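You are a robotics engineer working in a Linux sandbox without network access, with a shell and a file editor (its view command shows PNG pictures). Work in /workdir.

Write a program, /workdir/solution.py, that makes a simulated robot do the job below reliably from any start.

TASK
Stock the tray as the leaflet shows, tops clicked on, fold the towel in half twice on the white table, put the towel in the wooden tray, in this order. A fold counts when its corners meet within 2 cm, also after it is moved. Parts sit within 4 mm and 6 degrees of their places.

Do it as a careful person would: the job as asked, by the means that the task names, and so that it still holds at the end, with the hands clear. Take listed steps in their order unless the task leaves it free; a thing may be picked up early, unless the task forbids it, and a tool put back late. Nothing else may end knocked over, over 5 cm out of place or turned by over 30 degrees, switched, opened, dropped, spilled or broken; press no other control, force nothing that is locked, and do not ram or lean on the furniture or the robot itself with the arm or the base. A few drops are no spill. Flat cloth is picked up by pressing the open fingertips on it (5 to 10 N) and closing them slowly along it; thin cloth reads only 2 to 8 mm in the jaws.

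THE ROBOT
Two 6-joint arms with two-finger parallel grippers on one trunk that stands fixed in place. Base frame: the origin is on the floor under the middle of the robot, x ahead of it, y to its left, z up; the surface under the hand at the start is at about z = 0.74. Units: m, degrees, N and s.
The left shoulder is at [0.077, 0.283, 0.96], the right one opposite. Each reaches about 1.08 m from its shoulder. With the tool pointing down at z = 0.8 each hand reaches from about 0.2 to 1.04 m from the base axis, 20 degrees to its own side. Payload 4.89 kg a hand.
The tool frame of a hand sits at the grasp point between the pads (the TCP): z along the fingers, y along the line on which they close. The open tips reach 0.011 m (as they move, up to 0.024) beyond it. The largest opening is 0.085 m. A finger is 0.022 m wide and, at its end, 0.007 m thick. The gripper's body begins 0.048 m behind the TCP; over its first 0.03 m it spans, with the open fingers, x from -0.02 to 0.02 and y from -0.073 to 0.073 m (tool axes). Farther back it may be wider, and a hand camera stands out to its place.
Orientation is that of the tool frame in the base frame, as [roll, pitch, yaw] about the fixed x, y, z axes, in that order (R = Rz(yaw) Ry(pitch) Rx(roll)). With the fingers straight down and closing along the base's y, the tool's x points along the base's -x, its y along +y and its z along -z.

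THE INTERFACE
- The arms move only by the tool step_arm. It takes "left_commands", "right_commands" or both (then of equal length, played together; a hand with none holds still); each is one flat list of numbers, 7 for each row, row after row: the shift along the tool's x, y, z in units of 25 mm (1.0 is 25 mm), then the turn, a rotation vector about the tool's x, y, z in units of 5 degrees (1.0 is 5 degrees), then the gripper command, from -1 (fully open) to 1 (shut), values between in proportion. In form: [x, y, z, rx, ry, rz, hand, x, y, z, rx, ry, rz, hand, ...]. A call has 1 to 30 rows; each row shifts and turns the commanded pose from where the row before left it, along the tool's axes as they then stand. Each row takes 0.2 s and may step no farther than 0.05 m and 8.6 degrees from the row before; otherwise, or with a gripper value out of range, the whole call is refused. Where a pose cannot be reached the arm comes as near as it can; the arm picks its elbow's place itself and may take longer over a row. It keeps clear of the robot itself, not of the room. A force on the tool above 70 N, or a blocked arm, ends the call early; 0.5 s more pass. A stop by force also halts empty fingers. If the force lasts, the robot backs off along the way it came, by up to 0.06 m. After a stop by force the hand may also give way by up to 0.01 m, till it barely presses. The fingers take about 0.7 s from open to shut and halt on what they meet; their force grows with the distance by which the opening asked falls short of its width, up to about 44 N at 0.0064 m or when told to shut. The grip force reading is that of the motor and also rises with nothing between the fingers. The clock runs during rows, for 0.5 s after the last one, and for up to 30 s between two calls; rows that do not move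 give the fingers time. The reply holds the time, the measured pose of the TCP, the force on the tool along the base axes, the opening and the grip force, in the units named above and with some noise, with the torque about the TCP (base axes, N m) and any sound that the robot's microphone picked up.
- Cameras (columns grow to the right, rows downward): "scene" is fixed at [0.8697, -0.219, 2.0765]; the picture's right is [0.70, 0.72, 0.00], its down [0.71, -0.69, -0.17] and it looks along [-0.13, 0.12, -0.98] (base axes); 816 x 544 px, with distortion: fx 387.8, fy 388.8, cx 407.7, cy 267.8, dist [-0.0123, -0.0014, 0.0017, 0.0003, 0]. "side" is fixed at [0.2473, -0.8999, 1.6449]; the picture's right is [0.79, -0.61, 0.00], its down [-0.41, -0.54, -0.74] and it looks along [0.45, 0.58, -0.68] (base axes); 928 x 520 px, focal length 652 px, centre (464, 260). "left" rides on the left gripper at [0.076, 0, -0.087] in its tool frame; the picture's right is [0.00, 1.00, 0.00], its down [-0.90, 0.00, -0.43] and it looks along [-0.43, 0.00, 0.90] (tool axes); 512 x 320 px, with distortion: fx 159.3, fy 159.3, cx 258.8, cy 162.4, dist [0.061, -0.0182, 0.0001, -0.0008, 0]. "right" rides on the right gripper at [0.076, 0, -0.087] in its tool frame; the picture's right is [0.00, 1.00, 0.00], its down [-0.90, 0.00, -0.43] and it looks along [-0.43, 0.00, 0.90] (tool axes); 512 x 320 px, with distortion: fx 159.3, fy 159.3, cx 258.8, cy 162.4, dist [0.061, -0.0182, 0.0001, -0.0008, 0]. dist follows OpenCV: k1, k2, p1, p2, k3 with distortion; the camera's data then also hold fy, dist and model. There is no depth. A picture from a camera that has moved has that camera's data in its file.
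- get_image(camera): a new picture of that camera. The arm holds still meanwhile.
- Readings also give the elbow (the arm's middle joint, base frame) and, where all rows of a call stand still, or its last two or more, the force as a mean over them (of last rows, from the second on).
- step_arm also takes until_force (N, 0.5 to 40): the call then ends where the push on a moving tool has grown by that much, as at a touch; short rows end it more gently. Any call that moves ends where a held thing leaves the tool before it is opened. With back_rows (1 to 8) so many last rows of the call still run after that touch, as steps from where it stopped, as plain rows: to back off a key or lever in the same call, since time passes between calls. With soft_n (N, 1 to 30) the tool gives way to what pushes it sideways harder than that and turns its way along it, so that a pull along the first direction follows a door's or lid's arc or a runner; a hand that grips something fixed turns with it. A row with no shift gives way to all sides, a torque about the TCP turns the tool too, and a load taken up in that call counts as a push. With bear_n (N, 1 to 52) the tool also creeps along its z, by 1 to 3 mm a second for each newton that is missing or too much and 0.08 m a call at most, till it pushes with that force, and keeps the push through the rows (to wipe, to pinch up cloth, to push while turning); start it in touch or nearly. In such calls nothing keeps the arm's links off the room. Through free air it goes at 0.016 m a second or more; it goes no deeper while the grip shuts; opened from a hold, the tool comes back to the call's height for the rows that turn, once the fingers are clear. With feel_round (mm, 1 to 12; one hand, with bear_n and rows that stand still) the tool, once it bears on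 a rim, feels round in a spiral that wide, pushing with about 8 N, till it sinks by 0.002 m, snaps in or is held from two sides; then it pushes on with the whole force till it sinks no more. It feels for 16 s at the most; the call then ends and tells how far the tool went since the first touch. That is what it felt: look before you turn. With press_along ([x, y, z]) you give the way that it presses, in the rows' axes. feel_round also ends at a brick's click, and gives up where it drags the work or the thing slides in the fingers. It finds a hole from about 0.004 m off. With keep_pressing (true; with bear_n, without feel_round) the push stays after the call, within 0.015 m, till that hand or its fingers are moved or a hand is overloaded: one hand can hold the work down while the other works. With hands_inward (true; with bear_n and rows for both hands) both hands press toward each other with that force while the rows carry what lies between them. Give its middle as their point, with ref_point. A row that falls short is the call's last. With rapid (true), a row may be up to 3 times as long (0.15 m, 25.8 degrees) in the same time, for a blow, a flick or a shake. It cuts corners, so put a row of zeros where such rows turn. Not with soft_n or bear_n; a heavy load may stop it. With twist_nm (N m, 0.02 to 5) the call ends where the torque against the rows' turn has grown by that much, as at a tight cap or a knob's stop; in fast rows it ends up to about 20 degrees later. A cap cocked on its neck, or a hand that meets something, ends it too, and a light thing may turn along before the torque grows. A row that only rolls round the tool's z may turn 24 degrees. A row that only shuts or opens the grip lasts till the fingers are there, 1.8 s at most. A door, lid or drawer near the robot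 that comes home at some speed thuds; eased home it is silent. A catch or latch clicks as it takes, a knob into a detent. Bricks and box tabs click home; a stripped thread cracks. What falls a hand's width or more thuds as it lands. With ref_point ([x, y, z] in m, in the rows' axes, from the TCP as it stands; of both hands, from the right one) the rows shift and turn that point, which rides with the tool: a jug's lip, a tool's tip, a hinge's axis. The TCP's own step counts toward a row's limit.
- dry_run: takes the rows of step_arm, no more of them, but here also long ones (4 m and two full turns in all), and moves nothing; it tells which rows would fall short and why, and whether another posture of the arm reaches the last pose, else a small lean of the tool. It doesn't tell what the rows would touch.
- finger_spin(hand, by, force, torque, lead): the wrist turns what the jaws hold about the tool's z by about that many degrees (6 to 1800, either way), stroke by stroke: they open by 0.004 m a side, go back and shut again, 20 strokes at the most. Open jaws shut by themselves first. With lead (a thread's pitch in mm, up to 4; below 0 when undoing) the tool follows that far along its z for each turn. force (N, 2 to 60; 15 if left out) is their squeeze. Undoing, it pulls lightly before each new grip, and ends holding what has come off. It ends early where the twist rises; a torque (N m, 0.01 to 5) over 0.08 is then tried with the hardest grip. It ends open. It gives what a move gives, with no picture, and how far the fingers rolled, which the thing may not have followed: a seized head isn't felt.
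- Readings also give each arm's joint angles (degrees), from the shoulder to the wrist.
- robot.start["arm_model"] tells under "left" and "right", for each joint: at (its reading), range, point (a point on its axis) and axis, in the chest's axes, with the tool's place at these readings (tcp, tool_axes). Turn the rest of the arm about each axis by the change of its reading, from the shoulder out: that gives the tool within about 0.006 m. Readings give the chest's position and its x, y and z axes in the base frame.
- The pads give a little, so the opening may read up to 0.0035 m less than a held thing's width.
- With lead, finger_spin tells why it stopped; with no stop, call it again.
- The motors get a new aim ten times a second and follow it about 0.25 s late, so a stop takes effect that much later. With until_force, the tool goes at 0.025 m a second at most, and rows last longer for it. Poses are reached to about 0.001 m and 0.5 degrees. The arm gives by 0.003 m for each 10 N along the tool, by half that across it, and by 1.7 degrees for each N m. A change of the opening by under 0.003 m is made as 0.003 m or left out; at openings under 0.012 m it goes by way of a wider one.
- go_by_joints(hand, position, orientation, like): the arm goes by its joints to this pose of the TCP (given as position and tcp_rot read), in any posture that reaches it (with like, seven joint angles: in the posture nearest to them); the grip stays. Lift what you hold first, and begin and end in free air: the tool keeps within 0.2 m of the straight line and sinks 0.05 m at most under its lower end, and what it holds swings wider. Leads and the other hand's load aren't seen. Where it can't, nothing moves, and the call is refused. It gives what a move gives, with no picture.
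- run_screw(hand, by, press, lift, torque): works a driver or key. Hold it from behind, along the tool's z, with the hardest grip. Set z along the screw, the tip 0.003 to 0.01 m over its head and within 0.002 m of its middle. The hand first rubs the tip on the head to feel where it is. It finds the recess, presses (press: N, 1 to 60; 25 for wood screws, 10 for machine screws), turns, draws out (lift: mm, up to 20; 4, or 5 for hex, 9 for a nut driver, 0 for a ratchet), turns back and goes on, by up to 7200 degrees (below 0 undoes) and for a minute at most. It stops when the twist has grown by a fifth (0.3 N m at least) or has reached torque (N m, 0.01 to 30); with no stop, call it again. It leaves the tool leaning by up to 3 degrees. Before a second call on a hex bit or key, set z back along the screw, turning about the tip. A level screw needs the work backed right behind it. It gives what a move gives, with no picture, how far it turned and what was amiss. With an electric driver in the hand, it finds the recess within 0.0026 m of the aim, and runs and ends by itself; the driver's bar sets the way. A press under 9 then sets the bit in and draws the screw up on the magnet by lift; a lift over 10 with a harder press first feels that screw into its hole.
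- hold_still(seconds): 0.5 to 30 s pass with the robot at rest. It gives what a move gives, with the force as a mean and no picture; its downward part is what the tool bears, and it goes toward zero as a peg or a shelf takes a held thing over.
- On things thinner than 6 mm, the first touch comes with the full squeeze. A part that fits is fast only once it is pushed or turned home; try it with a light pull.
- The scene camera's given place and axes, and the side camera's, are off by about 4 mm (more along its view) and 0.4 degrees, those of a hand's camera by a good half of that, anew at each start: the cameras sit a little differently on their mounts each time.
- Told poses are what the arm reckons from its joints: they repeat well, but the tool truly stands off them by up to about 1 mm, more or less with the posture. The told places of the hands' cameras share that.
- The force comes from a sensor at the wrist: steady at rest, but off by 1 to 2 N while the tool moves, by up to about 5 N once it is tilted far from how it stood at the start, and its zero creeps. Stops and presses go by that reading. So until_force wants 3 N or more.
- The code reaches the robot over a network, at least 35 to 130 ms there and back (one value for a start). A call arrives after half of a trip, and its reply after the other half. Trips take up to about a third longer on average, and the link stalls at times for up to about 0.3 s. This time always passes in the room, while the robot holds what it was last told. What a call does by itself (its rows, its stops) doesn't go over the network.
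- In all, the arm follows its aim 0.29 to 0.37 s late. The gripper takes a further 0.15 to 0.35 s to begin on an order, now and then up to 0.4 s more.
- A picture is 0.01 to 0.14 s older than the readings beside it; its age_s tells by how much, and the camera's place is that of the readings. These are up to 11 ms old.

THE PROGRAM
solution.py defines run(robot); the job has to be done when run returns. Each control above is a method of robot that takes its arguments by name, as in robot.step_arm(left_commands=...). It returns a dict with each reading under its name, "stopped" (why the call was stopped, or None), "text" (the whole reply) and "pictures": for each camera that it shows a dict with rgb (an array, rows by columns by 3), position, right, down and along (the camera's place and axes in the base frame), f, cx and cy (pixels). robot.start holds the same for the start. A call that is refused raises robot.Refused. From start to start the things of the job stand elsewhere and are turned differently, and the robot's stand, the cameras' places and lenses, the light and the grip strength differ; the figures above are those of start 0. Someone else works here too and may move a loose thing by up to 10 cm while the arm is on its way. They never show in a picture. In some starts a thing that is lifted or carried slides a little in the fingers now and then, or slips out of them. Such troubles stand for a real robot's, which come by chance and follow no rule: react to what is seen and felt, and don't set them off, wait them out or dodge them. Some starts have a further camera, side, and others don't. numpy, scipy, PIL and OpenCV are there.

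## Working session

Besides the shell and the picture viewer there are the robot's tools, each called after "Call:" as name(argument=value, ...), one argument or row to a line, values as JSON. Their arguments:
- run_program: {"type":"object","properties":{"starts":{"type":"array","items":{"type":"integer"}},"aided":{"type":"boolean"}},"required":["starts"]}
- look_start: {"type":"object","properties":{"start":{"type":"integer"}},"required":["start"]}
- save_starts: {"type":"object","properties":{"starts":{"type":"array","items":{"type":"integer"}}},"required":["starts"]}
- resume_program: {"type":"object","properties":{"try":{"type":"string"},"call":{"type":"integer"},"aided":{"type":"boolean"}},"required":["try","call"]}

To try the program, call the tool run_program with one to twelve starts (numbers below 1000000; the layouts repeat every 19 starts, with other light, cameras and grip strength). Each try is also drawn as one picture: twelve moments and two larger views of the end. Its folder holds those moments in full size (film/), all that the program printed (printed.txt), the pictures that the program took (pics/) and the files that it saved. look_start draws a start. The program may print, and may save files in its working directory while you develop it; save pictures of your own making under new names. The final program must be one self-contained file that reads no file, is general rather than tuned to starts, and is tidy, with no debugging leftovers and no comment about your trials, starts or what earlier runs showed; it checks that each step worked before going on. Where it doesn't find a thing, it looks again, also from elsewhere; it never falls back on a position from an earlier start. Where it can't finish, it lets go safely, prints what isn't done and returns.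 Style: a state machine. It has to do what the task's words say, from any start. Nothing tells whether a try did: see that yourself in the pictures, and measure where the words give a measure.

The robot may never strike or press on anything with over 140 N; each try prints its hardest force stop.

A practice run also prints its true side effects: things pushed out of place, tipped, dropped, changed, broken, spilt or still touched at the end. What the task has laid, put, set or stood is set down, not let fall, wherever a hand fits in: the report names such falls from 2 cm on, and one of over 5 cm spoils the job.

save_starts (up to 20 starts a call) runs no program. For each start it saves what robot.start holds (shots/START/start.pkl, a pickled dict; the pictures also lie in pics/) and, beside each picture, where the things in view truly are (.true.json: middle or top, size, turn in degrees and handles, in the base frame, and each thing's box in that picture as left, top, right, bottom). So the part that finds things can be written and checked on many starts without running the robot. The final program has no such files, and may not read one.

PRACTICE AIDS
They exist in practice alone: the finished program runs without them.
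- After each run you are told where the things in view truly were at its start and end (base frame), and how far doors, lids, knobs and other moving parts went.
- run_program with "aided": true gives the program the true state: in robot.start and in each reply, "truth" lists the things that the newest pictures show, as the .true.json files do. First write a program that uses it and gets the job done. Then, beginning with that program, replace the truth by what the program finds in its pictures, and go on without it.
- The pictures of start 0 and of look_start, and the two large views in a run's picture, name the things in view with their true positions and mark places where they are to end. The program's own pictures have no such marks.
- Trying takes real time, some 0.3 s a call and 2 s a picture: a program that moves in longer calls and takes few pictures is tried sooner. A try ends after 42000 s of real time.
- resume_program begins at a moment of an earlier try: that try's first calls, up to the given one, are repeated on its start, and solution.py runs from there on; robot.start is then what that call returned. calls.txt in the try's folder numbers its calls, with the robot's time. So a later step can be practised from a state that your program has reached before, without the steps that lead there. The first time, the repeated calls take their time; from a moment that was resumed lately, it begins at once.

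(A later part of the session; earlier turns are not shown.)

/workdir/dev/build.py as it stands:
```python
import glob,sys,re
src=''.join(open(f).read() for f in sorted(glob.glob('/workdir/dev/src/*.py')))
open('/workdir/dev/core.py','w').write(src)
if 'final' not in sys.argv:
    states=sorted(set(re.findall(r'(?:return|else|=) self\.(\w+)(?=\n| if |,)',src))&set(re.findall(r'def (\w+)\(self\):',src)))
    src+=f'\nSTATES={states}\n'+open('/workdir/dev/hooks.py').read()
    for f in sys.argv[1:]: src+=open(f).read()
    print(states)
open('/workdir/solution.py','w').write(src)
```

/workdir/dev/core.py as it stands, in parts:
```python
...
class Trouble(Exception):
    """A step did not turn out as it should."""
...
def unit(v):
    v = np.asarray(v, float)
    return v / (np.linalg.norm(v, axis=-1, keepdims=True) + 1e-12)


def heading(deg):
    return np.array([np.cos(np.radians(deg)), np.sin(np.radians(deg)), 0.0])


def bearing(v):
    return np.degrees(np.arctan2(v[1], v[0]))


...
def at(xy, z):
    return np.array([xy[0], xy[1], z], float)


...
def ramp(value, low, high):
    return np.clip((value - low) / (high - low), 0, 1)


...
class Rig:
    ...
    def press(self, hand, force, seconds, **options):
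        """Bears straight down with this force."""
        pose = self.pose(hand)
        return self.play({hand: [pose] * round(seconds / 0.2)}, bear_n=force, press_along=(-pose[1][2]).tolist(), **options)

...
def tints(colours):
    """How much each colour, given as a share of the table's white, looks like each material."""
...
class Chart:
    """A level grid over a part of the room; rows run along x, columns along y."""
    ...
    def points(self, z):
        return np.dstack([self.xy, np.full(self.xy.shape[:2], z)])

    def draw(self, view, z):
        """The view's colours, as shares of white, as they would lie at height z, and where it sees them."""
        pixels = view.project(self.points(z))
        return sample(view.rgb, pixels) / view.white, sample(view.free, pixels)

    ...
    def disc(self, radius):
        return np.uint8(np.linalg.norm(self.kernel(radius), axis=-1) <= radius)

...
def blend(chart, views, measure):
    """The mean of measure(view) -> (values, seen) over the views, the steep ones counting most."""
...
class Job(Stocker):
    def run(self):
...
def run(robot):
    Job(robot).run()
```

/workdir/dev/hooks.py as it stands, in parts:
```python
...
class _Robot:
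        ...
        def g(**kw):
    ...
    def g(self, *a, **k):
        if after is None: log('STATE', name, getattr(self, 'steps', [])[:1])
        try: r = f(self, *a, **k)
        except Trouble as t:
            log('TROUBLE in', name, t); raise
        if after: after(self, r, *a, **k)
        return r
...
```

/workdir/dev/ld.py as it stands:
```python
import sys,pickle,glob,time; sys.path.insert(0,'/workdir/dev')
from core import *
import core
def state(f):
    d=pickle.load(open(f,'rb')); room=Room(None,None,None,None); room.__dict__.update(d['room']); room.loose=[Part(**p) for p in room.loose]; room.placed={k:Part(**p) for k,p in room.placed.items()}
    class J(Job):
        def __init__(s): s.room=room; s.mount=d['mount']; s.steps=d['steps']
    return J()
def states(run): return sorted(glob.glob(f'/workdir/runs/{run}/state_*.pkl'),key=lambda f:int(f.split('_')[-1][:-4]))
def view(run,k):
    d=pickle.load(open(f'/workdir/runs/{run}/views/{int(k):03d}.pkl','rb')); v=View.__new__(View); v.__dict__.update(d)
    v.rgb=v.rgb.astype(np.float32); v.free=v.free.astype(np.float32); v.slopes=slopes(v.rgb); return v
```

View /workdir/view/out.png

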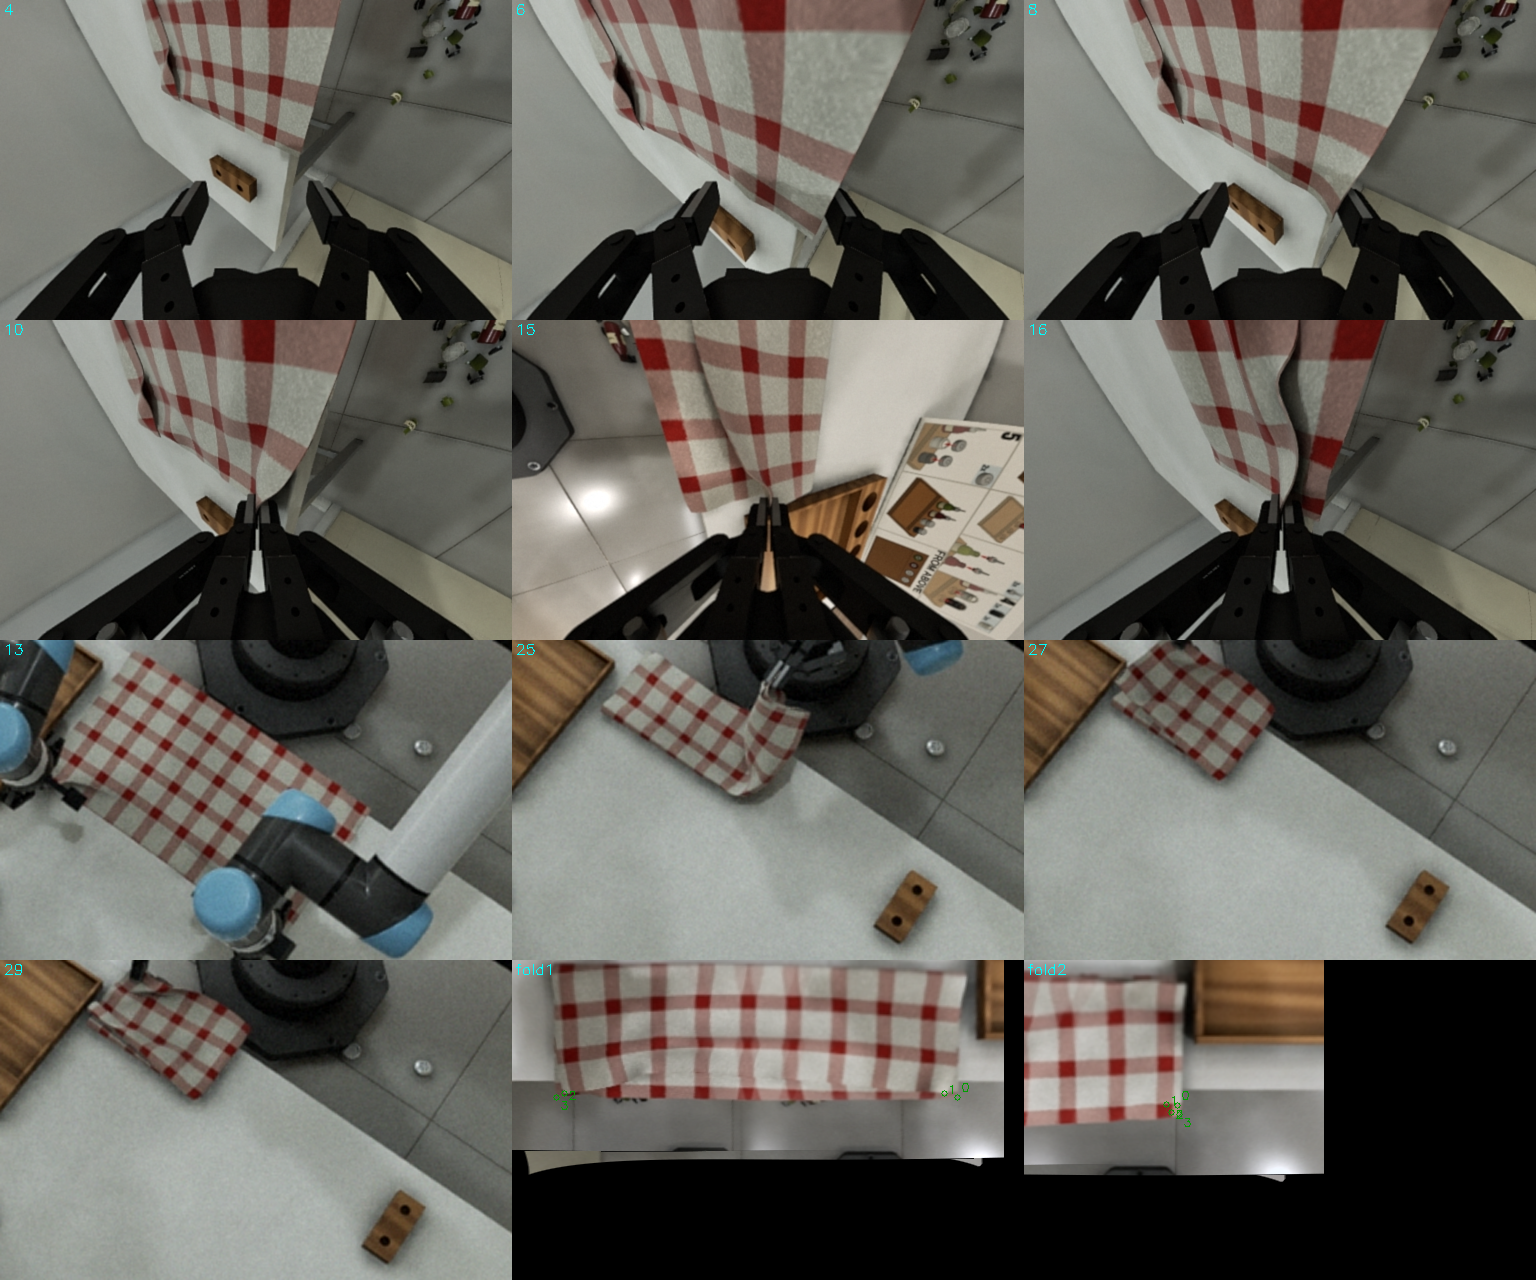

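```bash
cd /workdir
cat > dev/src/g_cloth.py <<'E'


# ---------------------------------------------------------------- seeing the towel

LONG, SHORT, CHECK = 0.44, 0.293, 0.0493


def redness(colours):
    """0 off the towel's stripes, about 0.5 on them and 1 where they cross."""
    return tints(colours)["towel"] * np.interp((colours[..., 0] - colours[..., 1]) / (colours[..., :2].sum(-1) + 0.03), [0.04, 0.17, 0.55], [0, 0.5, 1])


def largest(mask, link):
    """The largest patch of a mask, its pieces linked over the kernel link."""
    count, labels, stats, _ = cv2.connectedComponentsWithStats(cv2.dilate(np.uint8(mask), link))
    return mask & (labels == 1 + stats[1:, cv2.CC_STAT_AREA].argmax()) if count > 1 else mask


@dataclass
class Corner:
    """A corner of lying cloth. axes: the ways out over its two edges; phases: how far inside them a stripe runs."""
    point: np.ndarray
    axes: np.ndarray
    phases: np.ndarray
    neat: float

    def upper(self, phases):
        """Where the corner of the uppermost layer lies, if its stripes run that far inside its edges."""
        return self.point - ((self.phases - phases + 0.012) % CHECK - 0.012) @ self.axes


class Cloth:
    """The towel as it lies, charted from some views."""

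    def __init__(self, chart, views, z):
        def measure(view):
            colours, seen = chart.draw(view, z)
            return redness(colours), seen * np.exp(-(np.linalg.norm(chart.xy - view.position[:2], axis=-1) / 0.12) ** 2) * 1e6

        self.chart, self.z, self.red = chart, z, np.float32(blend(chart, views, measure))
        self.mask = largest(cv2.morphologyEx(np.uint8(self.red > 0.22), cv2.MORPH_OPEN, chart.disc(0.002)) > 0, chart.disc(0.004))
        self.points = chart.xy[self.mask]
        if len(self.points) * chart.step ** 2 < 0.004:
            raise Trouble("the towel is not to be seen")

    def corner(self, outward):
        """The corner that stands out farthest that way; the stripes' ends tell where its edges run."""
        chart, outward = self.chart, unit(outward[:2])
        near = self.mask & chart.near(self.points[(self.points @ outward).argmax()], 0.09)
        smooth = cv2.GaussianBlur(self.red, (0, 0), 0.002 / chart.step)
        gx, gy = (g[near] for g in np.gradient(smooth))
        angle = np.degrees(np.angle(np.sum((gx + 1j * gy) ** 4 / (gx ** 2 + gy ** 2 + 1e-6)))) / 4
        axes = sorted((heading(angle + a)[:2] for a in (0, 90, 180, 270)), key=lambda a: -a @ outward)[:2]
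        axes = np.array(sorted(axes, key=lambda a: -abs(a[0])))
        uv = chart.xy[near] @ axes.T
        edges = uv.max(axis=0)
        for k in (0, 1, 0):
            edges[k] = np.sort(uv[uv[:, 1 - k] > edges[1 - k] - 0.06, k])[-8:].mean()
        inside = edges - chart.xy @ axes.T
        waves = [np.sum((self.red * np.exp(2j * np.pi * inside[..., k] / CHECK))[(inside[..., k] > 0.015) & (inside[..., k] < 0.015 + CHECK)
                                                                              & (inside[..., 1 - k] > 0.015) & (inside[..., 1 - k] < 0.06)]) for k in (0, 1)]
        phases = np.angle(waves) / (2 * np.pi) * CHECK % CHECK
        stripes = ramp(np.abs((inside - phases + CHECK / 2) % CHECK - CHECK / 2), 0.01, 0.006).mean(-1)
        patch = ((inside > 0) & (inside < 0.06)).all(-1)
        neat = np.corrcoef(stripes[patch], self.red[patch])[0, 1]
        return Corner(at(edges @ axes, self.z), np.c_[axes, [0, 0]], phases, neat)
E
python dev/build.py >/dev/null; cat > dev/t_corner.py <<'E'
import sys; sys.path.insert(0,'/workdir/dev')
from ld import *
def test(run,ks,dirs,z=.743):
    vs=[view(run,k) for k in ks]; t=[t for v in vs for t in (v.truth or []) if t['name']=='towel']; c=np.array(t[0]['own_corners'])
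    m=(c.min(0)+c.max(0))[:2]/2; size=np.ptp(c,axis=0)[:2]/2+.25; ch=Chart(m-size,m+size,.001)
    t0=time.time(); cl=Cloth(ch,vs,z)
    for d in dirs:
        k=cl.corner(np.array(d,float)); e=k.point-c; o=np.argsort(np.linalg.norm(e[:,:2],axis=1))
        print(run,ks,d,'err',[(int(i),np.round(e[i]*1000).astype(int).tolist()) for i in o if np.linalg.norm(e[i,:2])<.04],'ang %.0f'%bearing(k.axes[0]),'ph',np.round(k.phases*1000,1),'neat %.2f'%k.neat,'t %.1f'%(time.time()-t0))
if __name__=='__main__':
    N=[(-1,1),(-1,-1)]; F=[(1,1),(1,-1)]
    test('008_start1',(33,34),N+F); test('008_start1',(35,),N+F); test('009_start1',(11,12),N+F); test('010_start1',(2,3),N+F); test('010_start1',(19,20),N); test('010_start1',(31,32),N,.747)
    test('010_start1',(14,),N[:1]);test('010_start1',(15,),N[1:])
    test('008_start1',(29,),[(-1,0),(0,1)]); test('008_start0',(32,),[(-1,0),(0,-1)]); test('008_start11',(32,),[(0,1)]); test('008_start12',(52,),[(-1,0)]);test('008_start11',(36,37),[(-1,0),(0,1),(0,-1)])
E
python dev/t_corner.py
```

```text
008_start1 (33, 34) (-1, 1) err [(2, [-26, -24, 0])] ang -150 ph [ 5.8 13. ] neat 0.15 t 0.6
008_start1 (33, 34) (-1, -1) err [(1, [-2, 3, 2])] ang 175 ph [36.1 28.8] neat 0.89 t 0.7
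008_start1 (33, 34) (1, 1) err [(3, [35, 10, -15])] ang 8 ph [19.5 12.7] neat 0.45 t 0.8
008_start1 (33, 34) (1, -1) err [] ang 38 ph [26.6 19.9] neat 0.42 t 0.9
008_start1 (35,) (-1, 1) err [] ang -148 ph [ 6.2 12.5] neat 0.08 t 0.3
008_start1 (35,) (-1, -1) err [] ang 141 ph [22.5  2.9] neat 0.22 t 0.4
008_start1 (35,) (1, 1) err [(3, [2, 38, -15])] ang 32 ph [28.4 41.9] neat 0.33 t 0.5
008_start1 (35,) (1, -1) err [] ang 30 ph [39.1 23.2] neat 0.54 t 0.6
009_start1 (11, 12) (-1, 1) err [(2, [-12, 26, 2])] ang -176 ph [37.7 23.9] neat 0.92 t 0.5
009_start1 (11, 12) (-1, -1) err [(1, [-31, 4, 2])] ang 170 ph [39.3 10. ] neat 0.78 t 0.6
009_start1 (11, 12) (1, 1) err [(3, [-1, 3, 2])] ang 12 ph [14.7 12.6] neat 0.65 t 0.7
009_start1 (11, 12) (1, -1) err [(0, [0, -3, -3])] ang -11 ph [10.4 26.9] neat 0.76 t 0.8
010_start1 (2, 3) (-1, 1) err [(2, [-2, -1, 1])] ang -179 ph [40.5 14.7] neat 0.94 t 0.6
010_start1 (2, 3) (-1, -1) err [(1, [0, -3, 3])] ang 180 ph [38.4 30.1] neat 0.94 t 0.7
010_start1 (2, 3) (1, 1) err [] ang 11 ph [22.4 19.1] neat 0.52 t 0.8
010_start1 (2, 3) (1, -1) err [] ang 35 ph [28.3 27.8] neat 0.54 t 0.9
010_start1 (19, 20) (-1, 1) err [(3, [-17, -7, 7]), (2, [-21, 2, -1])] ang -164 ph [ 7.6 22.1] neat 0.48 t 0.4
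010_start1 (19, 20) (-1, -1) err [(1, [-14, -2, 1]), (0, [-9, 12, 18])] ang 169 ph [ 0.6 30.8] neat 0.78 t 0.4
010_start1 (31, 32) (-1, 1) err [] ang 179 ph [ 6.9 10.4] neat 0.91 t 0.2
010_start1 (31, 32) (-1, -1) err [(3, [-3, 0, 12]), (2, [-5, -8, 16]), (0, [-12, -2, 33]), (1, [-13, -13, 14])] ang -178 ph [ 4.7 12.4] neat 0.87 t 0.2
010_start1 (14,) (-1, 1) err [(3, [-1, 8, 2])] ang 175 ph [ 6.3 19.6] neat 0.82 t 0.2
010_start1 (15,) (-1, -1) err [(0, [0, -5, 5])] ang -173 ph [ 7.1 31.7] neat 0.88 t 0.2
008_start1 (29,) (-1, 0) err [] ang -146 ph [13.5  5.9] neat 0.29 t 0.3
008_start1 (29,) (0, 1) err [(2, [35, 5, 2])] ang 27 ph [23.5 33.2] neat 0.46 t 0.4
008_start0 (32,) (-1, 0) err [(1, [0, 0, 2])] ang 154 ph [37.8 29.1] neat 0.91 t 0.3
008_start0 (32,) (0, -1) err [(0, [-26, -7, -5])] ang -149 ph [43.1  8.5] neat 0.30 t 0.5
008_start11 (32,) (0, 1) err [(3, [-5, -3, 2])] ang 140 ph [ 6.2 14. ] neat 0.87 t 0.3Traceback (most recent call last):
  File "/workdir/dev/t_corner.py", line 14, in <module>
    test('008_start1',(29,),[(-1,0),(0,1)]); test('008_start0',(32,),[(-1,0),(0,-1)]); test('008_start11',(32,),[(0,1)]); test('008_start12',(52,),[(-1,0)]);test('008_start11',(36,37),[(-1,0),(0,1),(0,-1)])
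                                                                                                                          ~~~~^^^^^^^^^^^^^^^^^^^^^^^^^^^^^^
  File "/workdir/dev/t_corner.py", line 6, in test
    t0=time.time(); cl=Cloth(ch,vs,z)
                       ~~~~~^^^^^^^^^
  File "/workdir/dev/core.py", line 1144, in __init__
    raise Trouble("the towel is not to be seen")
core.Trouble: the towel is not to be seen
```

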